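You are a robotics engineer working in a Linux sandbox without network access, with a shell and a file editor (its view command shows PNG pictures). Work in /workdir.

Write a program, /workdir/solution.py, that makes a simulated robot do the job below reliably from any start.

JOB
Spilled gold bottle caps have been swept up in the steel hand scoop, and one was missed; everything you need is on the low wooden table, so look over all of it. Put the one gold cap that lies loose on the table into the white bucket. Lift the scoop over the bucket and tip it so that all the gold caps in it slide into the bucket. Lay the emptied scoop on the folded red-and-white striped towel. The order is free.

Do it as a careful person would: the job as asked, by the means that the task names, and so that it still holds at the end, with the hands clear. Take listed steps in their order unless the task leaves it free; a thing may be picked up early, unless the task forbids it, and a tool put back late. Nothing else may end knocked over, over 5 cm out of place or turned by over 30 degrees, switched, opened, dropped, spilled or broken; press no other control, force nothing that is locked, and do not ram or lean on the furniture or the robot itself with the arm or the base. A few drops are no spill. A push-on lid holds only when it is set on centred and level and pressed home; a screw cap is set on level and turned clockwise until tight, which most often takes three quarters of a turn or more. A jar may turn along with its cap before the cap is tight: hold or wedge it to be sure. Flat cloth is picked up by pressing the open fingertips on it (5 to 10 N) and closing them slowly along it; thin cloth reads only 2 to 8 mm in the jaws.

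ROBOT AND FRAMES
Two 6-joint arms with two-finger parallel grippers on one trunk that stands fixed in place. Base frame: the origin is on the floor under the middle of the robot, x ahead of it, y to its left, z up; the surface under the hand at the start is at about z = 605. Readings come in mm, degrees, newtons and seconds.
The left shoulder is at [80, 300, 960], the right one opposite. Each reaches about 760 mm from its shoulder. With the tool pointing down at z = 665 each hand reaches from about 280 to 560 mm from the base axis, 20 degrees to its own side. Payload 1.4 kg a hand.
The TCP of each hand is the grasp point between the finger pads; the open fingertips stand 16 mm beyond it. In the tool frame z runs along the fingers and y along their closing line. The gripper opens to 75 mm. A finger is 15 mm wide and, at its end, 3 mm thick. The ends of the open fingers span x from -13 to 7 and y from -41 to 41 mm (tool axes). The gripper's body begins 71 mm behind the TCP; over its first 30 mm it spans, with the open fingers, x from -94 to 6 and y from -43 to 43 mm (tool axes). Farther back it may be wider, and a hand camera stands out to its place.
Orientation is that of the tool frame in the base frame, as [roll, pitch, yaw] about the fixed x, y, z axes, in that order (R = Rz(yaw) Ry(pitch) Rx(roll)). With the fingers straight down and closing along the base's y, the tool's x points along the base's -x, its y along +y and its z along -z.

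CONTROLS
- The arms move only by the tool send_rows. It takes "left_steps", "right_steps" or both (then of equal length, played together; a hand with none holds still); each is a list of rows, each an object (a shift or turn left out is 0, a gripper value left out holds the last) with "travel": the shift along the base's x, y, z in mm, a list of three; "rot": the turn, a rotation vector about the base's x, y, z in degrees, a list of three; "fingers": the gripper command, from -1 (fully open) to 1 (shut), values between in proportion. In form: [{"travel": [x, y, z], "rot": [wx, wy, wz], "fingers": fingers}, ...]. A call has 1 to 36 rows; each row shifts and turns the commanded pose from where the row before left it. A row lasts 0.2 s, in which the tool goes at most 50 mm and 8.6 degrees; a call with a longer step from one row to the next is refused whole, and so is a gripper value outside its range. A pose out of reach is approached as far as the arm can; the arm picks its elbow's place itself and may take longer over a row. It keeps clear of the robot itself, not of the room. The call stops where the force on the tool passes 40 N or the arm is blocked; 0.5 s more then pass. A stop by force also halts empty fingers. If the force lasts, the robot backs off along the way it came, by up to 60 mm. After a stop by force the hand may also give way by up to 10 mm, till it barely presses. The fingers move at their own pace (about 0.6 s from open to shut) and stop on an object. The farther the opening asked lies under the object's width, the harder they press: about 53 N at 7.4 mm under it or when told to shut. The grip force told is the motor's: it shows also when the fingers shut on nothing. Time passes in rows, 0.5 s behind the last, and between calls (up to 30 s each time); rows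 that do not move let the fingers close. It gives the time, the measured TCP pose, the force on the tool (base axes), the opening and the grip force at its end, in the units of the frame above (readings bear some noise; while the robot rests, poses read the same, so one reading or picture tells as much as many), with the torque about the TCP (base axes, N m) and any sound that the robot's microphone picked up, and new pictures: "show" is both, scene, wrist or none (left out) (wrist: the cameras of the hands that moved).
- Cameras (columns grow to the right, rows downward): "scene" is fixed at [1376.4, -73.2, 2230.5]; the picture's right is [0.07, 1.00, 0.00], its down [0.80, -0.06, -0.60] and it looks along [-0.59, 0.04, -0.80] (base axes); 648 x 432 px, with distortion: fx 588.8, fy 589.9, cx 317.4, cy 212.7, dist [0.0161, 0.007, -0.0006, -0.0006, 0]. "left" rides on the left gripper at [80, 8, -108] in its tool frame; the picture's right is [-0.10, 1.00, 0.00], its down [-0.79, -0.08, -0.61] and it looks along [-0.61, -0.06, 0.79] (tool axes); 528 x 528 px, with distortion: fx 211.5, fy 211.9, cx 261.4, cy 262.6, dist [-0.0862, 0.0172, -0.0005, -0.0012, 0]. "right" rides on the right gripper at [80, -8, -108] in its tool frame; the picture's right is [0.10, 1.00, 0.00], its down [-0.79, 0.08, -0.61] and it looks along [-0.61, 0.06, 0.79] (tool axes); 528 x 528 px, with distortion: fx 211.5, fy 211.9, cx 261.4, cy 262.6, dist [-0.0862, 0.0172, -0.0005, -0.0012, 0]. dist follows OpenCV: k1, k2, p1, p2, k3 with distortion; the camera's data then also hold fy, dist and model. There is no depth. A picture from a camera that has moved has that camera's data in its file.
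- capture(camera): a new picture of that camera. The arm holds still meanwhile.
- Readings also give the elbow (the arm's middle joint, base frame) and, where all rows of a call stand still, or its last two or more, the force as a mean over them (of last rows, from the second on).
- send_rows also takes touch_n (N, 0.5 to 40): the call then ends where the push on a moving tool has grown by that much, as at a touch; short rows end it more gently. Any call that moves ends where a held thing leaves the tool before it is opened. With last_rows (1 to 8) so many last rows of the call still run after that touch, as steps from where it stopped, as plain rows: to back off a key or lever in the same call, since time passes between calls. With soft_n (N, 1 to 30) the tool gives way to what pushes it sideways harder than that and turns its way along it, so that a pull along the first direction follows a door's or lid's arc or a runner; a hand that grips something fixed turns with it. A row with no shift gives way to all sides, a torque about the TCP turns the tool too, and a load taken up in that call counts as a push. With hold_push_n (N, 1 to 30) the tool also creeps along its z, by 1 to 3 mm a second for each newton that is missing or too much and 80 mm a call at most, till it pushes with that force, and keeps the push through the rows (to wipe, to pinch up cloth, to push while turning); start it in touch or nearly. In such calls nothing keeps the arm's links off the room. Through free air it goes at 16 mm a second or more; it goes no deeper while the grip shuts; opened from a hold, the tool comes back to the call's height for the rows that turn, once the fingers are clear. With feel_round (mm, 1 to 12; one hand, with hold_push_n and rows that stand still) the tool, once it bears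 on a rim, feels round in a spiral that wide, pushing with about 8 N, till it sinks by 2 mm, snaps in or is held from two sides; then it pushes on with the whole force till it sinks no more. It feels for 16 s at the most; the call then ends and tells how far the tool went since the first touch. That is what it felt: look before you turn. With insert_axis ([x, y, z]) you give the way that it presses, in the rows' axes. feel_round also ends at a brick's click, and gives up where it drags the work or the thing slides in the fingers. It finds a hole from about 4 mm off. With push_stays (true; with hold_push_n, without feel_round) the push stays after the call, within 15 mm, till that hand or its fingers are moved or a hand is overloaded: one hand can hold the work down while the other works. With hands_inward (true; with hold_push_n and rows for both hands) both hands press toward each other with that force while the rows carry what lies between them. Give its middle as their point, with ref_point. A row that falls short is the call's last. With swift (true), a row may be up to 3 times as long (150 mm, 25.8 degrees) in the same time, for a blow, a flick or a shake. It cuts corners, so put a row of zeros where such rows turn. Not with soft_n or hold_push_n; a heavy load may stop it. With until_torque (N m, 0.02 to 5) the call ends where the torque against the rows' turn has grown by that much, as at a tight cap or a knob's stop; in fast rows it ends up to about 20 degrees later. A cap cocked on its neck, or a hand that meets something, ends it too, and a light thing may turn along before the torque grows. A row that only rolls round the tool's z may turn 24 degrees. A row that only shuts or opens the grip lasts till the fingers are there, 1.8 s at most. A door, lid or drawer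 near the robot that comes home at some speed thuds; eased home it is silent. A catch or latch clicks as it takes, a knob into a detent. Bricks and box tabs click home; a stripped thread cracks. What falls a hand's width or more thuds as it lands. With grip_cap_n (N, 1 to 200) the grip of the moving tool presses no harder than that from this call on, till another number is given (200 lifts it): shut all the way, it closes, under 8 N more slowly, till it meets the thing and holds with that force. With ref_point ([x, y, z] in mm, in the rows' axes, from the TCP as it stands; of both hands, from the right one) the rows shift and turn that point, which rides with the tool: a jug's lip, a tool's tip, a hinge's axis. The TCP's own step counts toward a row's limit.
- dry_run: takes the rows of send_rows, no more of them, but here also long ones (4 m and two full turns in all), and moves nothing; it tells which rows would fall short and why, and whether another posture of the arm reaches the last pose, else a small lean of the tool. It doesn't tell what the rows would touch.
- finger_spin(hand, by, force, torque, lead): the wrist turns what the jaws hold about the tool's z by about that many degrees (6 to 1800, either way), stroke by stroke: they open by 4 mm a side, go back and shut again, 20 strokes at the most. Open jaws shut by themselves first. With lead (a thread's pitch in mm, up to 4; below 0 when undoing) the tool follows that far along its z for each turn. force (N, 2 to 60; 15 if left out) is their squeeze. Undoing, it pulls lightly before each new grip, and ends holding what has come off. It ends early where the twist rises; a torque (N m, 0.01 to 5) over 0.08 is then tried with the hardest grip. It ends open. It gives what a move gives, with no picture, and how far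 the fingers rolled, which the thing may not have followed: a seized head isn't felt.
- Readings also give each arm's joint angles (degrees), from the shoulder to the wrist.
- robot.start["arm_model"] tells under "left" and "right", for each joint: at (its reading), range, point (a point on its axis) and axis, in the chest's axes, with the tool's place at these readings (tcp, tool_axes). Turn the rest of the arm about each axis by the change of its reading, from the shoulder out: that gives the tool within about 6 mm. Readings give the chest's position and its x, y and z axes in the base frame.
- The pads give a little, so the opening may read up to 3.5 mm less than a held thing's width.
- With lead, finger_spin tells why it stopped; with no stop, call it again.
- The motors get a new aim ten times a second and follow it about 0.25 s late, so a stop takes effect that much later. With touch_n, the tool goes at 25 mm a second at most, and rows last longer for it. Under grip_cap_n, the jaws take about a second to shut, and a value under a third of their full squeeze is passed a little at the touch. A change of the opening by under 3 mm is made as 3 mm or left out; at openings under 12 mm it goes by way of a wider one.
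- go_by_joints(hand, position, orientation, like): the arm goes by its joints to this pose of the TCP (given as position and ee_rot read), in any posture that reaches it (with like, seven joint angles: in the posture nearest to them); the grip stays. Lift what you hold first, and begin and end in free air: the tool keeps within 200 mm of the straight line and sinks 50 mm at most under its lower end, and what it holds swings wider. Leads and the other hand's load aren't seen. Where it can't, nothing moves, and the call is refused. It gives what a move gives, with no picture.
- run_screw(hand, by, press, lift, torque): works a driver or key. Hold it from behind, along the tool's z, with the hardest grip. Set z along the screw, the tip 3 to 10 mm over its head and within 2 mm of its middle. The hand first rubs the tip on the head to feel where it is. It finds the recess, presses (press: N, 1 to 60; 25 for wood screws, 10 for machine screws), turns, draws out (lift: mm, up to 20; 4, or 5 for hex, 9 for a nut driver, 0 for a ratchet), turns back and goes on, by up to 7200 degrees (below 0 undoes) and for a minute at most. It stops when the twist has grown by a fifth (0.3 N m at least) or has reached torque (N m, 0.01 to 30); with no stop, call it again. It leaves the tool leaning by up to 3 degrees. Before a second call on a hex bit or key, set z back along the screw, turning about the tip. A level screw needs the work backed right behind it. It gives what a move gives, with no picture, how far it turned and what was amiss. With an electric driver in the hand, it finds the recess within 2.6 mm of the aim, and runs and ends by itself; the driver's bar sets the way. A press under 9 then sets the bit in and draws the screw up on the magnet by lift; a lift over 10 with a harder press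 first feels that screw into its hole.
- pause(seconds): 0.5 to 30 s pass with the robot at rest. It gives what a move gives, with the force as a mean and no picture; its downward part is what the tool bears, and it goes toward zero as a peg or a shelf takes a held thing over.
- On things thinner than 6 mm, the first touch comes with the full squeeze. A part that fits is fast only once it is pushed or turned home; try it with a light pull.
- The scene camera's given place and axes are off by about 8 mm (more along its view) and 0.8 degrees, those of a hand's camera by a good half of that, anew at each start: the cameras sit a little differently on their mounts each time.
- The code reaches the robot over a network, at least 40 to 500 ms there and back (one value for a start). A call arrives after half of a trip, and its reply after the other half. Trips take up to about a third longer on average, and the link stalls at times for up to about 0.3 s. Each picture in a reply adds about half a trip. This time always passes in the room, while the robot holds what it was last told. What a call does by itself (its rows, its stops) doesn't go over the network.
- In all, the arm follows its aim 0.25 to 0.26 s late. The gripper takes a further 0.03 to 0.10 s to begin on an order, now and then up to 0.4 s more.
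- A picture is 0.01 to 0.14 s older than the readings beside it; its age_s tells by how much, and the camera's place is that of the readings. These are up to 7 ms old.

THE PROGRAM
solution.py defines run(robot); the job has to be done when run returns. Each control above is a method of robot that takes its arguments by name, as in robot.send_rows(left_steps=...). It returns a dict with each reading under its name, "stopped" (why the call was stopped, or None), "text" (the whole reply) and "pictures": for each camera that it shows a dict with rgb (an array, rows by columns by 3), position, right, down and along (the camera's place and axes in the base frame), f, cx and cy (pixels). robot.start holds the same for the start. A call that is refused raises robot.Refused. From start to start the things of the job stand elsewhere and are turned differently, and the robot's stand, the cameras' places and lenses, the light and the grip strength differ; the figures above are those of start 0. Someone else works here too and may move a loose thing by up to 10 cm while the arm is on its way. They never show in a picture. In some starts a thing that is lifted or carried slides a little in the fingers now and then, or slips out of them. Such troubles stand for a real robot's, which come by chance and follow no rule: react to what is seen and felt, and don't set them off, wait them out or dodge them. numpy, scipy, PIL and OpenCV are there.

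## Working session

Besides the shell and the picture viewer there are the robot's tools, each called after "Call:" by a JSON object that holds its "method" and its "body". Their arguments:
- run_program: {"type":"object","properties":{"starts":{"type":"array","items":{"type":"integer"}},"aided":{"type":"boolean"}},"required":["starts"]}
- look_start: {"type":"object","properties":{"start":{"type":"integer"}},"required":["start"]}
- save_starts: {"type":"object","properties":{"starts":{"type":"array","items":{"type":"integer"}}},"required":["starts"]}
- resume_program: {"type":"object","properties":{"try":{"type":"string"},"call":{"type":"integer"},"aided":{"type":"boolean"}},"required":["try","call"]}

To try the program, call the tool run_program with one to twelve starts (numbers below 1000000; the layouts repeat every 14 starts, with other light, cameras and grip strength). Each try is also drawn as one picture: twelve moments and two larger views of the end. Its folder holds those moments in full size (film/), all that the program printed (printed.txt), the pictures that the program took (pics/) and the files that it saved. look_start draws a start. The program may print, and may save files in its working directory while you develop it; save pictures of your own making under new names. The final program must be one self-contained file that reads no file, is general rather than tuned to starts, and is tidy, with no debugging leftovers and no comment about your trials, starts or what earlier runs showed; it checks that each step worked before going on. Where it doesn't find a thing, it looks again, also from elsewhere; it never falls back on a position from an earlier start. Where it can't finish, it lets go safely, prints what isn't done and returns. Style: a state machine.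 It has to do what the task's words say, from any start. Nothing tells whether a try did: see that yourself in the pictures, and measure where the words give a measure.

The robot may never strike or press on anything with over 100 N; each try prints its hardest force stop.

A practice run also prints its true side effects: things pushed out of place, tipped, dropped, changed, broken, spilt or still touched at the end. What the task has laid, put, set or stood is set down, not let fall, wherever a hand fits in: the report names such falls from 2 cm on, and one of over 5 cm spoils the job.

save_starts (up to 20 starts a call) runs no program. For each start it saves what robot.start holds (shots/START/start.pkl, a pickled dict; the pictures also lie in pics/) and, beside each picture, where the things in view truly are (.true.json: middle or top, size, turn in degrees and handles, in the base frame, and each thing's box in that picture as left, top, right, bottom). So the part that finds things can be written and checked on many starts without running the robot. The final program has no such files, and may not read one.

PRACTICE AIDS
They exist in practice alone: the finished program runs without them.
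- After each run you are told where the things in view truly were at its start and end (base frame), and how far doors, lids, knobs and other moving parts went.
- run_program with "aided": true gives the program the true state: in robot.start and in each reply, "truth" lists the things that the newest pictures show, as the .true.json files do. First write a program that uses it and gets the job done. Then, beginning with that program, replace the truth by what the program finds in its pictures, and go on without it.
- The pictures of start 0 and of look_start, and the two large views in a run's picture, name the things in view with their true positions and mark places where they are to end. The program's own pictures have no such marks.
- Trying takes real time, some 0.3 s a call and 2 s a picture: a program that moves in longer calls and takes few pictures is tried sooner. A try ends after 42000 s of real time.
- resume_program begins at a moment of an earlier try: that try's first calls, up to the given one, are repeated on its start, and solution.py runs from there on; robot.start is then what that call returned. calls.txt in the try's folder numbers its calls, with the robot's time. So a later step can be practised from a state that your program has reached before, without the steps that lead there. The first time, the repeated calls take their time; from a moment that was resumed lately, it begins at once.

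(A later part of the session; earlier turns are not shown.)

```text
.                                                                                                                                                                                                                                                                                                                                                                                                                                                                                                                                                                                                                                                                                                                                                                                                                                                                                                                                                                                                                                                                                                                                                                                                                                                                                                                                                                                                                                                                                                                                                            .

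start 30: the program ran to its end; ended at 129 s after 95 calls; force stops 0; side effects: none; picture: runs/007_start30/film.png
truly, at the start (base frame, mm): spare screw cap middle [389.0, -207.0, 613.0], turned -135.0 degrees; bucket middle [500.0, 0.0, 737.0], turned -90.0 degrees; flour scoop middle [450.0, 310.0, 626.0], turned 0.0 degrees; spare screw cap middle [450.0, 308.0, 622.0], turned -90.0 degrees; spare screw cap middle [414.0, 309.0, 621.0], turned -90.0 degrees; folded tea towel middle [340.0, 170.0, 613.0], turned -90.0 degrees; bucket handle middle [367.0, 0.0, 843.0], turned to 93.0 degrees (shut 93.0, open -93.0)
truly, at the end (base frame, mm): bucket middle [502.0, 1.0, 737.0], turned -90.0 degrees; flour scoop middle [357.0, 178.0, 642.0], turned 46.0 degrees; folded tea towel middle [340.0, 170.0, 613.0], turned -90.0 degrees; bucket handle middle [369.0, 1.0, 843.0], turned to 93.0 degrees (shut 93.0, open -93.0)
truly, parts that move: bucket handle turns from 93 (shut) to -93 (open) degrees: 93 at the start, 93 to 93 on the way, 93 at the end
 #85 capture left see
      truth {'scoop': ([354.0, 180.0, 653.0], 46.0, 9)}
  #86 t118.6 l move n8 [394.7 224.5 664.   44.7   0.1   0.2] F[-1.9, 0.5, 1.7] g20.5/56.1  
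      truth {'scoop': ([355.0, 180.0, 648.0], 46.0, 7)}
  #87 t119.7 l lower n2 [395.7 224.4 655.9  44.5  -0.    0.3] F[-3.0, 0.0, 3.2] g20.5/55.7  
      truth {'scoop': ([355.0, 180.0, 644.0], 46.0, 7)}
  #88 t120.8 l lower n2 [396.  224.2 647.7  44.5   0.1   0.2] F[-2.3, 0.3, 2.2] g20.5/56.5  
touch False [396.1 224.2 645.9  44.3   0.1   0.2]
  #89 capture left see
      truth {'scoop': ([357.0, 178.0, 642.0], 46.0, 1)}
  #90 t122.3 l open n2 [396.3 224.3 646.7  44.5  -0.    0.3] F[-2.8, 0.1, 1.8] g49.6/0.2  
      truth {'scoop': ([357.0, 178.0, 642.0], 46.0, 0)}
  #91 t124.4 l move n7 [391.2 224.5 768.   44.2  -0.5   1. ] F[0.0, 0.6, -3.2] g49.6/0.1  
  #92 capture left see
  #93 t128.2 l move n14 [331.  329.3 958.7   0.4   4.4   0.3] F[4.9, -0.9, 1.5] g49.6/0.0  
  #94 capture left see
  #95 capture scene see
.                                                                                                                                                                                                                                                                                                                                                                                                                                                                                                                                                                                                                                                                                                                                                                                                                                                                                                                                                                                                                                                                                                                                                                                                                                                                                                                                                                                                                                                                                                                                                            .

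start 31: the program ran to its end; ended at 137 s after 96 calls; force stops 0; side effects: none; picture: runs/007_start31/film.png
truly, at the start (base frame, mm): spare screw cap middle [365.0, -329.0, 613.0], turned 62.0 degrees; bucket middle [511.0, -127.0, 737.0], turned -4.0 degrees; flour scoop middle [450.0, 260.0, 626.0], turned 0.0 degrees; spare screw cap middle [450.0, 258.0, 622.0], turned -90.0 degrees; spare screw cap middle [414.0, 259.0, 621.0], turned -90.0 degrees; folded tea towel middle [340.0, 120.0, 613.0], turned -90.0 degrees; bucket handle middle [501.0, -259.0, 843.0], turned to 93.0 degrees (shut 93.0, open -93.0)
truly, at the end (base frame, mm): spare screw cap middle [307.0, -302.0, 613.0], turned 63.0 degrees; bucket middle [511.0, -129.0, 737.0], turned -5.0 degrees; flour scoop middle [358.0, 116.0, 642.0], turned 6.0 degrees; folded tea towel middle [340.0, 120.0, 613.0], turned -90.0 degrees; bucket handle middle [500.0, -261.0, 843.0], turned to 93.0 degrees (shut 93.0, open -93.0)
truly, parts that move: bucket handle turns from 93 (shut) to -93 (open) degrees: 93 at the start, 93 to 93 on the way, 93 at the end
, 119.0, 647.0], 7.0, 6)}
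  #87 t125.6 l lower n2 [416.7 128.2 654.    5.8   0.3   0.5] F[-3.8, 1.8, 2.1] g20.7/58.4  
      truth {'scoop': ([357.0, 119.0, 643.0], 6.0, 6)}
  #88 t126.8 l lower n2 [417.8 128.1 647.1   5.9   0.5   0.4] F[-4.0, 2.4, 2.1] g20.7/58.3  
      truth {'scoop': ([358.0, 119.0, 642.0], 6.0, 7)}
  #89 t127.9 l lower n2 [419.4 128.4 643.5   5.9   0.8   0.2] F[-4.1, 1.6, 2.9] g20.7/58.0  
touch False [417.5 128.4 645.    6.    0.2   0.3]
      truth {'scoop': ([358.0, 119.0, 643.0], 6.0, 7)}
  #90 capture left see
      truth {'scoop': ([358.0, 116.0, 642.0], 6.0, 1)}
  #91 t129.6 l open n2 [419.6 128.2 643.6   5.9   0.8   0.3] F[-1.8, 1.2, 2.3] g49.5/0.1  
      truth {'scoop': ([358.0, 116.0, 642.0], 6.0, 0)}
  #92 t131.8 l move n7 [413.9 130.2 766.8   5.6  -0.6   0.9] F[0.0, 0.3, -2.2] g49.5/0.1  
  #93 capture left see
  #94 t135.7 l move n14 [331.3 328.4 958.2   0.1   4.6   0.4] F[5.9, -0.9, 1.6] g49.5/0.0  
  #95 capture left see
  #96 capture scene see
.                                                                                                                                                                                                                                                                                                                                                                                                                                                                                                                                                                                                                                                                                                                                                                                                                                                                                                                                                                                                                                                                                                                                                                                                                                                                                                                                                                                                                                                                                    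                                                                        .
```

```bash
cd /workdir; ls runs; grep -H -E "MOVED|STOP|reach|Error" runs/0{07,08,09,1?}_*/printed.txt | cut -c1-250
```

```text
002_start8
003_start11
004_start4
005_start4
006_start4
007_start20
007_start21
007_start22
007_start23
007_start24
007_start25
007_start26
007_start27
007_start28
007_start29
007_start30
007_start31
runs/007_start21/printed.txt:  #22 t32.6 r move n19 [456.2 -48.3 935.4  88.2   2.6  -2.9] F[-5.0, -3.1, -2.2] g31.6/16.2  ['right hand out of reach, approached as far as the arm can: row 10 (row 10: joint 4 at its end (1 is at the shoulder); short by
runs/007_start23/printed.txt:  #23 t35.4 r move n19 [ 492.7 -137.1  938.2   72.4    3.    -1.8] F[-12.8, -6.1, -3.5] g31.6/16.0  ['right hand out of reach, approached as far as the arm can: row 9 (row 9: joint 4 at its end (1 is at the shoulder); sho
runs/007_start24/printed.txt:  #22 t34.6 r move n19 [574.  -94.1 936.6  80.1  10.3 -18.2] F[-11.8, -6.7, -6.5] g31.6/17.0  ['right hand out of reach, approached as far as the arm can: row 10 (row 10: joint 4 at its end (1 is at the shoulder); short b
runs/007_start25/printed.txt:  #23 t39.1 r move n19 [491.7 -85.7 937.8  60.6   8.8  -2.3] F[5.7, 2.3, 2.0] g31.6/17.2  ['right hand out of reach, approached as far as the arm can: row 7 (row 7: joint 4 at its end (1 is at the shoulder); short by 4.0 
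runs/007_start25/printed.txt:  #25 t41.0 r move n15 [491.1 -89.3 931.3  71.2   6.   -2.6] F[-10.8, -5.8, -3.2] g31.6/17.0  ['right hand out of reach, approached as far as the arm can: row 3 (row 3: joint 4 at its end (1 is at the shoulder); short by 
runs/007_start26/printed.txt:  #23 t37.1 r move n19 [507.7 -78.1 936.8  63.5  11.6  -4.8] F[1.0, -0.2, -1.8] g31.4/16.8  ['right hand out of reach, approached as far as the arm can: row 7 (row 7: joint 4 at its end (1 is at the shoulder); short by 2.
runs/007_start26/printed.txt:  #25 t39.1 r move n15 [505.2 -81.6 928.6  74.    7.7  -5.7] F[-10.3, -5.8, -4.4] g31.4/16.8  ['right hand out of reach, approached as far as the arm can: row 3 (row 3: joint 4 at its end (1 is at the shoulder); short by 
runs/007_start28/printed.txt:  #23 t36.2 r move n19 [494.5 -85.7 935.8  64.1   8.4  -2.9] F[0.2, 0.2, 0.0] g31.4/15.1  ['right hand out of reach, approached as far as the arm can: row 7 (row 7: joint 4 at its end (1 is at the shoulder); short by 2.0 
runs/007_start28/printed.txt:  #25 t38.0 r move n15 [493.7 -90.9 924.9  74.1   5.1  -2.9] F[4.5, 1.6, 0.6] g31.4/15.4  ['right hand out of reach, approached as far as the arm can: row 3 (row 3: joint 4 at its end (1 is at the shoulder); short by 3.0 
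runs/007_start28/printed.txt:  #66 t98.7 l move n10 [532.2 262.5 703.8   0.1   1.9   0.6] F[1.4, -0.2, -1.1] g0.0/37.7 STOP in row 10 (left hand): the held thing left the tool; the commanded  
runs/007_start30/printed.txt:  #23 t35.5 r move n19 [451.9 -47.7 934.5  84.9   3.   -2. ] F[-4.1, -4.3, -2.1] g31.4/16.6  ['right hand out of reach, approached as far as the arm can: row 9 (row 9: joint 4 at its end (1 is at the shoulder); short by 4grep: runs/008_*/printed.txt: No such file or directory
grep: runs/009_*/printed.txt: No such file or directory
grep: runs/01?_*/printed.txt: No such file or directory
```

```bash
cd /workdir && ls -la . src dev runs && cat src/00_head.py src/20_plan.py
```

```text
.:
total 56
drwxr-xr-x  8 agent agent  4096 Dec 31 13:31 .
drwxr-xr-x 22 root  root   4096 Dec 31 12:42 ..
drwxr-xr-x  2 agent agent  4096 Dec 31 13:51 dev
drwxr-xr-x  2 agent agent  4096 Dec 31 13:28 pics
drwxr-xr-x 19 agent agent  4096 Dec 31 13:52 runs
drwxr-xr-x 22 agent agent  4096 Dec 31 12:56 shots
-rw-r--r--  1 agent agent 22958 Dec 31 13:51 solution.py
drwxr-xr-x  2 agent agent  4096 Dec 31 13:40 src
drwxr-xr-x  3 agent agent  4096 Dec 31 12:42 start0

dev:
total 84
drwxr-xr-x 2 agent agent 4096 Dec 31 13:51 .
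drwxr-xr-x 8 agent agent 4096 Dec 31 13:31 ..
-rw-r--r-- 1 agent agent  667 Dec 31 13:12 a1.py
-rw-r--r-- 1 agent agent  724 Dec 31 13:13 a2.py
-rw-r--r-- 1 agent agent 1026 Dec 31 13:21 a3.py
-rw-r--r-- 1 agent agent 1510 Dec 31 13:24 a4.py
-rw-r--r-- 1 agent agent 1327 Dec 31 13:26 a5.py
-rw-r--r-- 1 agent agent 1138 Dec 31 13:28 a6.py
-rw-r--r-- 1 agent agent 3646 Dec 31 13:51 aided_job.py
-rw-r--r-- 1 agent agent 1525 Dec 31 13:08 common.py
-rw-r--r-- 1 agent agent 1977 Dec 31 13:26 kin.py
-rw-r--r-- 1 agent agent 2334 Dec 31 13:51 logger.py
-rw-r--r-- 1 agent agent 3950 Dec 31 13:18 posefit.py
-rwxr-xr-x 1 agent agent  126 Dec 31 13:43 pr
-rw-r--r-- 1 agent agent  866 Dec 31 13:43 probe3.py
-rw-r--r-- 1 agent agent 1493 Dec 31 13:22 probe_head.py
-rw-r--r-- 1 agent agent  611 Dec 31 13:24 sheet.py
-rw-r--r-- 1 agent agent 5179 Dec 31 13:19 startposes.pkl
-rw-r--r-- 1 agent agent 1286 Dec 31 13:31 t_plan.py
-rw-r--r-- 1 agent agent  671 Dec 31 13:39 t_plan2.py

runs:
total 76
drwxr-xr-x 19 agent agent 4096 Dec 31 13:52 .
drwxr-xr-x  8 agent agent 4096 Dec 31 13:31 ..
drwxr-xr-x  4 agent agent 4096 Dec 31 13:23 002_start8
drwxr-xr-x  4 agent agent 4096 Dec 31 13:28 003_start11
drwxr-xr-x  4 agent agent 4096 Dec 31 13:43 004_start4
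drwxr-xr-x  4 agent agent 4096 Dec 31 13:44 005_start4
drwxr-xr-x  4 agent agent 4096 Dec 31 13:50 006_start4
drwxr-xr-x  4 agent agent 4096 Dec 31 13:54 007_start20
drwxr-xr-x  4 agent agent 4096 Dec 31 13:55 007_start21
drwxr-xr-x  4 agent agent 4096 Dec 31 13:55 007_start22
drwxr-xr-x  4 agent agent 4096 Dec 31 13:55 007_start23
drwxr-xr-x  4 agent agent 4096 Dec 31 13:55 007_start24
drwxr-xr-x  4 agent agent 4096 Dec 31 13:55 007_start25
drwxr-xr-x  4 agent agent 4096 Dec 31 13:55 007_start26
drwxr-xr-x  4 agent agent 4096 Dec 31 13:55 007_start27
drwxr-xr-x  4 agent agent 4096 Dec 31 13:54 007_start28
drwxr-xr-x  4 agent agent 4096 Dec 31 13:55 007_start29
drwxr-xr-x  4 agent agent 4096 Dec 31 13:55 007_start30
drwxr-xr-x  4 agent agent 4096 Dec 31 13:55 007_start31

src:
total 32
drwxr-xr-x 2 agent agent  4096 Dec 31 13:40 .
drwxr-xr-x 8 agent agent  4096 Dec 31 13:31 ..
-rw-r--r-- 1 agent agent  2270 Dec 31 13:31 00_head.py
-rw-r--r-- 1 agent agent 10228 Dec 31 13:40 20_plan.py
-rw-r--r-- 1 agent agent  4480 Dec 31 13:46 30_arm.py
"""Put the loose gold cap into the bucket, empty the scoop into it and lay the scoop on the towel.

Lengths are in mm and angles in degrees, in the base frame.  A pose is the vector
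[x, y, z, yaw, pitch, bank].  With all three angles at zero the fingers point down and close
along y; pitch swings them away from the hand's camera and bank leans them sideways.
"""
from dataclasses import dataclass, field
from enum import Enum, auto

import cv2
import numpy as np
from scipy import ndimage
from scipy.optimize import differential_evolution, least_squares
from scipy.spatial.transform import Rotation

X, Y, Z, YAW, PITCH, BANK = range(6)
UP = np.array([0.0, 0.0, 1.0])
FINGERS_DOWN = np.diag([-1.0, 1.0, -1.0])

TABLE_Z = 605.0
CAP_RADIUS, CAP_HEIGHT = 16.0, 16.0
RIM_Z, RIM_RADIUS = 868.0, 137.0
FLOOR_Z, FLOOR_RADIUS = 609.0, 100.0
TOWEL_Z, TOWEL_SIDE = 620.0, 160.0
HANDLE_Z = 630.0
TRAVEL_Z = 935.0
FINGERTIP = 16.0
FULL_GAP = 75.0

# The scoop's frame: origin where the handle meets the back plate, x along the handle.
LIP = np.array([-134.0, 0.0, -23.0])
GRIP_AT = 38.0


# ---------------------------------------------------------------- geometry

def turn(rotvec):
    return Rotation.from_rotvec(rotvec, degrees=True).as_matrix()


def turn_between(first, second):
    return Rotation.from_matrix(second @ np.swapaxes(first, -1, -2)).as_rotvec(degrees=True)


def heading(angle):
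    return np.stack([np.cos(np.radians(angle)), np.sin(np.radians(angle))], -1)


def bearing(vector):
    return np.degrees(np.arctan2(vector[1], vector[0]))


def wrap(angle):
    return (angle + 180.0) % 360.0 - 180.0


def apart(first, second):
    """Horizontal distance."""
    return np.linalg.norm(np.asarray(first)[..., :2] - np.asarray(second)[..., :2], axis=-1)


def over(value, limit):
    return np.maximum(value - limit, 0.0)


def raised(pose, height):
    return pose + np.eye(6)[Z] * height


def tool_axes(pose):
    angles = np.stack([pose[..., YAW], pose[..., BANK], -pose[..., PITCH]], -1)
    return Rotation.from_euler("ZXY", angles, degrees=True).as_matrix() @ FINGERS_DOWN


def pose_from(position, axes):
    yaw, bank, pitch = Rotation.from_matrix(axes @ FINGERS_DOWN).as_euler("ZXY", degrees=True)
    return np.array([*position, yaw, -pitch, bank])


# ---------------------------------------------------------------- planning

WRIST = np.array([-44.0, 0.0, -166.0])
UPPER_ARM, FOREARM, WRIST_LINK = 264.0, 252.3, 74.0
ELBOW_CRANK = np.radians(13.76)

# Balls (x, y, z, radius) round the wrist's motors (outward, sideways, along) and round the scoop.
WRIST_BALLS = np.array(
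    [(88, 24 * np.cos(a), 24 * np.sin(a), 6) for a in np.radians([0, 45, 90, 135, 180])]
    + [(88, 17, -40, 6), (88, -17, -40, 6), (60, 0, 0, 30), (60, 0, -20, 30),
       (0, 10, -74, 33), (0, -10, -74, 33), (0, 0, -45, 38)])
SCOOP_BALLS = np.array(
    [(x, y, z, 5) for x in (-3, -40, -80)
     for y, z in ((-33, 9), (-27, -10), (0, -20), (27, -10), (33, 9))]
    + [(-112, -24, -11, 5), (-112, 24, -11, 5), (-130, 0, -20, 5), (50, 0, 2, 10), (76, 0, 4, 10)],
    float)


def hand_balls(side, gap):
    """Balls round the hand in the tool frame; the first four are the ends of the fingers."""
    half = gap / 2
    pairs = [(-3, half, 9, 7), (-10, half, -12, 14), (0, half + 8, -35, 10), (-25, half + 5, -35, 13)]
    pairs += [(x, half + 14, -58, 12) for x in (-2, -30, -58, -86)]
    pairs += [(x, 32, -80, 14) for x in (-4, -44, -84)]
    balls = [(x, sign * y, z, r) for x, y, z, r in pairs for sign in (-1, 1)]
    balls += [(-82, 0, -85, 16), (-82, 0, -112, 18)]
    balls += [(87 + x, 8 * side + y, -117 + z, 3)
              for x, z in ((13, 2), (2, -13), (-13, -2), (-2, 13)) for y in (-10, 10)]
    balls += [(-44, 0, z, 31) for z in (-105, -125, -145, -165, -185)]
    balls += [(x, 6 * side, -120, 8) for x in (5, 25, 45, 62)]
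    return np.array(balls, float)


def arm_base(side):
    return np.array([60.0, 300.0 * side, 960.0])


def posture(side, poses):
    """How far poses overstrain the joints, and the balls round the wrist and the forearm."""
    def dot(a, b):
        return (a * b).sum(-1)

    def swung(angle):
        return outward * np.sin(angle)[:, None] + UP * np.cos(angle)[:, None]

    axes = tool_axes(poses)
    wrist = poses[:, :3] + axes @ WRIST
    outward = (wrist - arm_base(side)) * [1, 1, 0]
    outward /= np.linalg.norm(outward, axis=1, keepdims=True)
    sideways = np.cross(UP, outward)
    slope = np.arctan2(dot(axes[..., Z], outward), axes[:, Z, Z]) % (2 * np.pi)
    along = swung(slope)
    motor = np.cross(along, sideways)
    hinge = wrist - WRIST_LINK * along
    span = hinge - arm_base(side) - 20 * outward
    reach = np.linalg.norm(span, axis=1)
    bend = np.arccos(np.clip(
        (reach ** 2 - UPPER_ARM ** 2 - FOREARM ** 2) / (2 * UPPER_ARM * FOREARM), -1, 1))
    shoulder = (np.arctan2(dot(span, outward), span[:, Z])
                - np.arctan2(FOREARM * np.sin(bend), UPPER_ARM + FOREARM * np.cos(bend)))
    forearm = shoulder + bend + ELBOW_CRANK
    joints = np.degrees([shoulder, slope - forearm,
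                         np.arcsin(np.clip(dot(axes[..., Z], sideways), -1, 1)),
                         np.arctan2(dot(axes[..., Y], motor), -dot(axes[..., X], motor))]).T
    strain = 2 * over(abs(joints), [112, 83, 78, 113]).sum(1) + over(abs(reach - 350), 158)

    lengths = np.arange(30, 200, 20)
    centres = np.concatenate(
        [wrist[:, None] + WRIST_BALLS[:, :3] @ np.stack([motor, sideways, along], 1),
         hinge[:, None] - lengths[:, None] * swung(forearm)[:, None]], 1)
    return strain, centres, np.r_[WRIST_BALLS[:, 3], np.full(len(lengths), 30)]


def bucket_distance(points, bucket, inside):
    """Distance of points from the bucket and its bail; below zero on the wrong side of the wall."""
    radius, z = apart(points, bucket), points[..., Z]
    share = np.clip((z - TABLE_Z) / (RIM_Z - TABLE_Z), 0, 1)
    beyond_wall = radius - (FLOOR_RADIUS + 2 + share * (RIM_RADIUS - FLOOR_RADIUS - 7))
    across = np.where(inside, -beyond_wall, beyond_wall)
    from_wall = np.where(z < RIM_Z, across, np.hypot(across, z - RIM_Z)) - 2
    return np.minimum(from_wall, np.hypot(radius - RIM_RADIUS - 8, z - RIM_Z + 22) - 12)


def minimise(cost, low, high, rounds=50):
    """The best point of a box, for a cost that takes many points at once."""
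    return differential_evolution(
        lambda points: cost(points.T), list(zip(low, high)), maxiter=rounds, popsize=20, tol=0,
        seed=0, recombination=0.9, polish=False, vectorized=True, updating="deferred").x


@dataclass
class Planner:
    """Finds poses that one arm reaches while it and its load keep off the bucket and the table."""
    side: int
    bucket: np.ndarray
    gap: float
    load: np.ndarray = field(default_factory=lambda: np.zeros((0, 4)))

    def judge(self, poses):
        """For each pose: the strain on the joints and the room left round the arm."""
        poses = np.atleast_2d(poses)
        strain, centres, radii = posture(self.side, poses)
        balls = np.vstack([self.load, hand_balls(self.side, self.gap)])
        carried = poses[:, None, :3] + balls[:, :3] @ np.swapaxes(tool_axes(poses), 1, 2)
        centres, radii = np.concatenate([carried, centres], 1), np.r_[balls[:, 3], radii]
        from_table = (centres[..., Z] - radii)[:, len(self.load) + 4:] - TABLE_Z + 10
        inside = apart(poses, self.bucket)[:, None] < FLOOR_RADIUS + 10
        from_bucket = bucket_distance(centres, self.bucket, inside) - radii
        return strain, np.minimum(from_table.min(1), from_bucket.min(1))

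    def cost(self, poses, ample=35.0):
        strain, room = self.judge(poses)
        return 5 * strain + over(ample, room) + 2 * over(12.0, room)

    def allows(self, poses, least_room=4.0):
        strain, room = self.judge(np.array(poses))
        return strain.max() < 5 and room.min() > least_room

    def shaft(self, bottom, play):
        """Poses from the bottom one up to the travel height; play limits yaw, pitch and bank."""
        poses = [bottom]
        step = np.array([30, 30, 0, 15, 8, 8])
        play = np.r_[np.full(3, np.inf), play]
        levels = int(np.ceil((TRAVEL_Z - bottom[Z]) / 35))
        for z in np.linspace(bottom[Z], TRAVEL_Z, max(levels, 0) + 1)[1:]:
            below = poses[-1]
            straight = raised(below, z - below[Z])

            def cost(trials):
                change = ((trials - straight) * [1, 1, 0, 2, 4, 4]) ** 2
                return self.cost(trials) + self.cost((trials + below) / 2) + 0.012 * change.sum(1)

            poses.append(minimise(cost, np.maximum(straight - step, bottom - play),
                                  np.minimum(straight + step, bottom + play), rounds=20))
        return np.array(poses)

    def cap_grasp(self, cap):
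        """The pose that has a lying cap between the ends of the fingers."""
        plain = bearing(cap - arm_base(self.side))

        def poses(angles):
            return around_cap(np.c_[np.zeros((len(angles), 3)), angles], cap)

        def cost(angles):
            return (self.cost(poses(angles)) + self.cost(raised(poses(angles), 45))
                    + (abs(angles - [plain, 0, 0]) * [0.05, 0.5, 2.0]).sum(1)
                    + 6 * over(abs(angles[:, 2]), 5))

        return poses(minimise(cost, [plain - 115, -45, -12], [plain + 115, 50, 12])[None])[0]

    def floor_pose(self, z):
        """The roomiest pose with the fingers at that height inside the bucket."""
        plain = bearing(self.bucket - arm_base(self.side)[:2])

        def cost(poses):
            return self.cost(poses) + 0.01 * (poses[:, PITCH] ** 2 + poses[:, BANK] ** 2)

        options = np.array([
            minimise(cost, [*self.bucket - 70, z, plain + roll - 60, -30, -30],
                     [*self.bucket + 70, z, plain + roll + 60, 30, 30], rounds=70)
            for roll in (-65, 65)])
        return options[cost(options).argmin()]

    def handle_grasp(self, point, yaw):
        """The most upright pose that closes across the scoop's handle at that point."""
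        def cost(poses):
            return (self.cost(poses) + self.cost(raised(poses, 55))
                    + 0.5 * abs(poses[:, PITCH]) + 2 * abs(poses[:, BANK]))

        return minimise(cost, [*point, yaw, -25, -20], [*point, yaw, 34, 20], rounds=25)

    def pour(self, level, lip):
        """Poses that tip the held scoop, from nose up to steep, with its lip over the bucket."""
        tips = np.array([-6.0, 10.0, 25.0, 40.0, 55.0])
        share = np.linspace(0, 1, len(tips))[:, None]
        heights = RIM_Z + np.array([55.0, 38.0, 10.0, -20.0, -40.0])

        def lips(trials):
            return trials[:, None, :4] * (1 - share) + trials[:, None, 4:] * share

        def poses(trials):
            x, y, yaw, bank = np.moveaxis(lips(trials), -1, 0)
            chain = np.stack(np.broadcast_arrays(
                x + self.bucket[X], y + self.bucket[Y], heights,
                yaw, level[PITCH] + tips, level[BANK] + bank), -1).reshape(-1, 6)
            chain[:, :3] -= tool_axes(chain) @ lip
            return chain

        def cost(trials):
            off_centre = np.linalg.norm(lips(trials)[..., :2], axis=-1)
            each = (self.cost(poses(trials), 30).reshape(len(trials), -1)
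                    + 0.004 * off_centre ** 2 + 0.03 * lips(trials)[..., 3] ** 2)
            return each.sum(1) + 0.3 * abs(trials[:, 2] - trials[:, 6]) + 0.05 * abs(trials[:, 2] - level[YAW])

        middle, play = np.tile([0, 0, 45 * self.side, 0], 2), np.tile([75, 75, 90, 20], 2)
        return poses(minimise(cost, middle - play, middle + play, rounds=60)[None])

    def lay(self, level, middle, spot):
        """The pose that holds the scoop level with its middle on the spot."""
        def poses(trials):
            chain = np.c_[np.tile(spot, (len(trials), 1)), trials + [0, level[PITCH], level[BANK]]]
            chain[:, :3] -= tool_axes(chain) @ middle
            return chain

        def cost(trials):
            return (self.cost(poses(trials), 50) + self.cost(raised(poses(trials), 100), 50)
                    + (abs(trials - [level[YAW], 0, 0]) * [0.05, 8, 3]).sum(1))

        return poses(minimise(cost, [-150, -4, -15], [150, 6, 15])[None])[0]


def around_cap(poses, cap):
    """Shifts poses so that the cap's middle lies between the pads, near their ends."""
    poses = np.array(poses, float)
    poses[..., :3] = cap - tool_axes(poses) @ [-3.0, 0.0, 8.0]
    return poses
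```

```bash
cd /workdir && cat src/30_arm.py dev/aided_job.py dev/logger.py dev/pr dev/sheet.py dev/common.py
```

```text
# ---------------------------------------------------------------- the arms

class Blocked(Exception):
    """A move through what should be free air was stopped."""


def blend(first, second, shares):
    """Poses on the way from one to the other, along which the wrist goes straight."""
    ends = np.array([first, second], float)
    ends[:, :3] += tool_axes(ends) @ WRIST
    poses = ends[0] + np.outer(shares, ends[1] - ends[0])
    poses[:, :3] -= tool_axes(poses) @ WRIST
    return poses


def trace(waypoints, parts=30):
    shares = np.linspace(0, 1, parts + 1)[1:]
    return np.vstack([waypoints[0]] + [blend(a, b, shares) for a, b in zip(waypoints, waypoints[1:])])


class Arm:
    """One arm: its last readings, the pose it was last told, and smooth moves from there."""

    def __init__(self, robot, name):
        self.robot, self.name = robot, name
        self.side = 1 if name == "left" else -1
        self._read(robot.start)
        self.aim = self.pose.copy()

    def _read(self, reply):
        axes = Rotation.from_euler("xyz", reply[self.name + "_ee_rot"], degrees=True).as_matrix()
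        self.pose = pose_from(reply[self.name + "_position"], axes)
        self.gap = reply[self.name + "_finger_gap"]

    def _send(self, rows, **options):
        reply = self.robot.send_rows(**{self.name + "_steps": rows}, **options)
        self._read(reply)
        return reply

    def _play(self, poses, **options):
        """Sends poses as rows; tells whether all of them ran."""
        for first in range(0, len(poses), 36):
            part = np.vstack([self.aim, poses[first:first + 36]])
            axes = tool_axes(part)
            rows = [{"travel": shift.tolist(), "rot": rot.tolist()} for shift, rot
                    in zip(np.diff(part[:, :3], axis=0), turn_between(axes[:-1], axes[1:]))]
            reply = self._send(rows, **options)
            fell_short = reply["stopped"] or "out of reach" in reply["text"]
            self.aim = self.pose.copy() if fell_short else part[-1]
            if reply["stopped"]:
                return False
        return True

    def move(self, *waypoints, speed=160.0):
        """Goes through the waypoints, starting and ending gently."""
        path = trace([self.aim, *waypoints])
        axes = tool_axes(path)
        effort = np.maximum(np.linalg.norm(np.diff(path[:, :3], axis=0), axis=1) / (0.2 * speed),
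                            np.linalg.norm(turn_between(axes[:-1], axes[1:]), axis=1) / (0.045 * speed))
        progress = np.r_[0, np.cumsum(effort + 1e-9)]
        count = int(np.ceil(progress[-1])) + 2
        pace = np.minimum(3, np.minimum(np.arange(count) + 1, count - np.arange(count)))
        marks = np.cumsum(pace) / pace.sum() * progress[-1]
        if not self._play(np.stack([np.interp(marks, progress, column) for column in path.T], 1)):
            raise Blocked(f"the {self.name} arm met something")

    def lower(self, target, slack=0.0, above=None):
        """Sinks in short steps until it is slack under the target or rests on something.

        The soft arm is steered sideways onto the line down from the pose above.  A touch shows
        as a height that no longer follows the command.  Tells whether there was one.
        """
        line = np.array([target, raised(target, 1) if above is None else above])
        free_lag = np.clip(self.pose[Z] - self.aim[Z], 2, 9)
        for _ in range(16):
            height = self.pose[Z]
            left = height - target[Z] + slack
            if left < 2:
                break
            step = np.clip(left, 4, 8)
            goal = np.array([np.interp(height - step, line[:, Z], column) for column in line.T])
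            goal[:2] = self.aim[:2] + 0.7 * (goal - self.pose)[:2]
            goal[Z] = self.aim[Z] - step
            if not self._play(blend(self.aim, goal, [0.5, 1.0])):
                raise Blocked(f"the {self.name} hand met something")
            pressed = self.pose[Z] - self.aim[Z] - free_lag
            if pressed > 14 or (pressed > 7 and height - self.pose[Z] < 1.5):
                self._play(blend(self.aim, raised(self.aim, pressed), [0.5, 1.0]))
                return True
        return False

    def open(self, gap):
        self._send([{"fingers": 1 - 2 * gap / FULL_GAP}] * 2)

    def grip(self, force):
        self._send([{"fingers": 1.0}] * 3, grip_cap_n=force)

    def look(self):
        return View(self.robot.capture(camera=self.name)["pictures"][self.name], self)


class View:
    def __init__(s,*a): pass
def run(robot):
    L,R=Arm(robot,'left'),Arm(robot,'right')
    T={}
    def see(name):
        tr=robot.capture(camera=name)['truth'] if name else robot.start['truth']
        for t in tr: T[t['name']]=t
        T['caps']=[np.array(t['centre']) for t in tr if t['name']=='spare screw cap']
    see(None)
    bucket=lambda:np.array(T['bucket']['centre'][:2])
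    cap=min(T['caps'],key=lambda c:c[2])
    def overlook(arm):
        B=bucket(); d=B-arm_base(arm.side)[:2]; y=bearing(d)
        r=min(np.linalg.norm(d)-45,505)
        return np.r_[arm_base(arm.side)[:2]+r*heading(y),950,y,14 if r<470 else 19,0]
    R.move(raised(R.aim,60),overlook(R)); see('right')
    for k in range(3):
        P=Planner(-1,bucket(),60); sh=P.shaft(P.cap_grasp(cap),[90,40,40])
        R.open(60); R.move(*sh[:3:-1]); see('right')
        R.move(*sh[3:0:-1]); see('right')
        new=min(T['caps'],key=lambda c:apart(c,cap))
        if apart(new,cap)<5: break
        print('MOVED',cap,new); cap=new; R.move(*sh[2:])
    R.move(raised(sh[0],22)); see('right')
    print('touch',R.lower(sh[0],14),sh[0]); see('right')
    R.grip(20); see('right')
    R.move(*sh[1:3]); see('right')
    P=Planner(-1,bucket(),42)
    for z in (626,634,642,650,660):
        fl=P.floor_pose(z)
        if P.allows([fl],8): break
    dn=P.shaft(fl,[90,40,40]); print(fl,P.judge(dn))
    R.move(*sh[3:],overlook(R)); see('right')
    R.move(dn[-1]); see('right')
    R.move(*dn[-2:-4:-1]); see('right')
    R.move(*dn[-4:3:-1]); see('right')
    R.move(*dn[3:0:-1],speed=80); see('right'); see('scene')
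    print('touch',R.lower(fl,10 if z<630 else 0,dn[1]),fl); see('right')
    R.open(42); see('right')
    R.move(*dn[1:3],speed=80); see('right')
    R.move(*dn[3:]); see('right')
    R.move(np.array([330,-330,960,0,5,0.])); see('right')
    L.move(raised(L.aim,60),overlook(L)); see('left')
    def scoop():
        t=T['flour scoop']; return np.r_[np.array(t['centre'][:2])+25*heading(t['yaw']),630],t['yaw']
    for k in range(3):
        O,yaw=scoop()
        P=Planner(1,bucket(),60); sh=P.shaft(P.handle_grasp(O+np.r_[GRIP_AT*heading(yaw),0],yaw),[90,40,40])
        L.open(60); L.move(*sh[:3:-1]); see('left')
        L.move(sh[2]+np.r_[-50*heading(yaw),0,0,0,0]); see('left')
        L.move(sh[1]); see('left')
        if apart(scoop()[0],O)<5: break
        print('MOVED scoop'); L.move(*sh[2:])
    print('touch',L.lower(sh[0],0),sh[0]); see('left')
    L.grip(200); see('left')
    g=L.pose.copy(); A=tool_axes(g); S=turn([0,0,yaw]); O=np.r_[(g[:3]-S@[GRIP_AT,0,0])[:2],630]
    held=lambda p:(p@S.T+O-g[:3])@A
    P=Planner(1,bucket(),20,np.c_[held(SCOOP_BALLS[:,:3]),SCOOP_BALLS[:,3]])
    up=P.shaft(g+[0,0,20,0,-5,0],[80,0,0]); po=P.pour(g,held(LIP)); print(P.judge(up),P.judge(po))
    up=up[P.judge(up)[0]<3]
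    L.move(*up[:2],speed=60); see('left')
    top=raised(po[0],0)
    mid=blend(up[-1],po[0],[0.4])[0]; mid[Z]=po[0][Z]
    print(P.judge(trace([up[-1],mid,po[0]],5)))
    L.move(*up[2:],mid,po[0],speed=120); see('left'); see('right')
    for p in po[1:]:
        L.move(p,speed=80); see('left')
    see('right'); see('scene')
    L.move(*po[-2::-1]); see('left')
    W=np.array(T['folded tea towel']['centre']); P.gap=50
    dn=P.shaft(P.lay(g,held(np.array([-40.,0,-25])),np.r_[W[:2],O[Z]-25+16]),[60,20,20])
    L.move(dn[-1]); see('left')
    L.move(*dn[-2:2:-1]); see('left')
    L.move(dn[2],dn[1],raised(dn[0],14),speed=80);
    print('touch',L.lower(dn[0],0),dn[0]); see('left')
    L.open(50); L.move(*dn[1:5]); see('left')
    L.move(*dn[5:],np.array([330,330,960,0,5,0.])); see('left'); see('scene')


import pickle as _pickle
np.set_printoptions(precision=1, suppress=True, linewidth=220)
class _Log:
    def __init__(s, robot):
        s.r = robot; s.start = robot.start; s.Refused = robot.Refused; s.items = []; s.last = robot.start; s.n = 0; s.seen = {}
        s.keep('start', robot.start)
    def keep(s, kind, o):
        import inspect
        names = [f.function for f in inspect.stack(0)[2:8] if not f.function.startswith(('_', '<')) and f.function != 'run']
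        e = {k: v for k, v in s.last.items() if k not in ('pictures', 'text')}
        e['truth'] = o.get('truth'); e['tag'] = '<'.join(names[:4]); e['n'] = s.n
        e['pictures'] = {c: {**p, 'rgb': cv2.imencode('.png', np.array(p['rgb']))[1]} for c, p in o.get('pictures', {}).items()}
        if o.get('truth'):
            tr = o['truth']; caps = [t['centre'] for t in tr if t['name'] == 'spare screw cap']
            now = {t['name'].split()[-1]: (t['centre'], t['yaw'], t['tilt']) for t in tr if t['name'] in ('bucket', 'flour scoop', 'folded tea towel')}
            now['caps'] = caps
            ch = {k: v for k, v in now.items() if s.seen.get(k) != v}; s.seen.update(now)
            if ch: print('      truth', ch)
        s.items.append(e); return e['tag']
    def send_rows(s, **k):
        o = s.r.send_rows(**k); s.last = o; s.n += 1; tag = s.keep('rows', o)
        h = 'left' if 'left_steps' in k else 'right'
        p = pose_from(o[h + '_position'], Rotation.from_euler('xyz', o[h + '_ee_rot'], degrees=True).as_matrix())
        print(f"  #{s.n} t{o['time']} {h[0]} {tag} n{len(k[h+'_steps'])} {p} F{o[h+'_contact_force']} g{o[h+'_finger_gap']}/{o[h+'_grasp_force']}",
              ('STOP ' + o['stopped'][8:75]) if o['stopped'] else '', [l for l in o['text'].split('\n') if 'reach' in l or 'sound' in l or 'heard' in l or 'microphone' in l] or '')
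        return o
    def capture(s, **k):
        o = s.r.capture(**k); s.n += 1; tag = s.keep('cap', o); print(f"  #{s.n} capture {k['camera']} {tag}"); return o
    def __getattr__(s, name):
        def call(**k):
            s.n += 1; o = getattr(s.r, name)(**k); print(f'  #{s.n} {name}'); return o
        return call
_run = run
def run(robot):
    log = _Log(robot)
    try: _run(log)
    finally:
        _pickle.dump(log.items, open('log.pkl', 'wb'))
        print('.'+' '*1500+'.')
#!/bin/bash
grep -v '#.* capture' /workdir/runs/$1*/printed.txt | sed 's/array//g; s/\.0\b//g; s/  */ /g' | cut -c1-${2:-200}
import sys,glob,os
from PIL import Image,ImageDraw
def sheet(files,out,cols=4,size=480):
    rows=(len(files)+cols-1)//cols
    W=Image.new('RGB',(cols*size,rows*size))
    for i,f in enumerate(files):
        im=Image.open(f).convert('RGB'); k=size/max(im.size); im=im.resize((int(im.width*k),int(im.height*k)),Image.LANCZOS)
        ImageDraw.Draw(im).text((3,3),f.replace('/workdir/','').replace('runs/','').replace('/pics',''),fill=(255,0,255))
        W.paste(im,((i%cols)*size,(i//cols)*size))
    W.save(out)
if __name__=='__main__':
    sheet(sys.argv[4:],sys.argv[1],int(sys.argv[2]),int(sys.argv[3]))
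import json,pickle,numpy as np,cv2
from scipy.spatial.transform import Rotation as Rot
from scipy.optimize import least_squares
np.set_printoptions(precision=1,suppress=True,linewidth=200)
def load(s):
    st=pickle.load(open(f'/workdir/shots/{s}/start.pkl','rb'))
    tr={c:json.load(open(f'/workdir/shots/{s}/pics/000_{c}.true.json'))['things'] for c in ('scene','left','right')}
    return st,tr
class Cam:
    def __init__(s,p):
        s.p=np.array(p['position'],float)
        R=np.array([p['right'],p['down'],p['along']],float).T
        u,_,v=np.linalg.svd(R); s.R=u@v
        s.K=np.array([[p['f'],0,p['cx']],[0,p.get('fy',p['f']),p['cy']],[0,0,1.]])
        s.d=np.array(p.get('dist',np.zeros(5)),float); s.rgb=p.get('rgb')
    def moved(s,x):
        import copy
        c=copy.copy(s); c.p=s.p+x[:3]; c.R=Rot.from_rotvec(np.radians(x[3:6])).as_matrix()@s.R; return c
    def proj(s,P):
        q=(np.atleast_2d(P)-s.p)@s.R
        x,y=q[:,0]/q[:,2],q[:,1]/q[:,2]; r=x*x+y*y; k1,k2,p1,p2,k3=s.d
        g=1+k1*r+k2*r*r+k3*r**3
        u=x*g+2*p1*x*y+p2*(r+2*x*x); v=y*g+p1*(r+2*y*y)+2*p2*x*y
        o=np.c_[u*s.K[0,0]+s.K[0,2],v*s.K[1,1]+s.K[1,2]]
        o[q[:,2]<=1]=-1e4
        return o
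    def ray(s,uv):
        n=cv2.undistortPointsIter(np.array(uv,float).reshape(-1,1,2),s.K,s.d,None,None,(3,50,1e-9)).reshape(-1,2)
        return np.c_[n,np.ones(len(n))]@s.R.T
    def on(s,uv,z):
        r=s.ray(uv); return s.p+r*((z-s.p[2])/r[:,2:])
def rpy(a): return Rot.from_euler('xyz',a,degrees=True).as_matrix()
```

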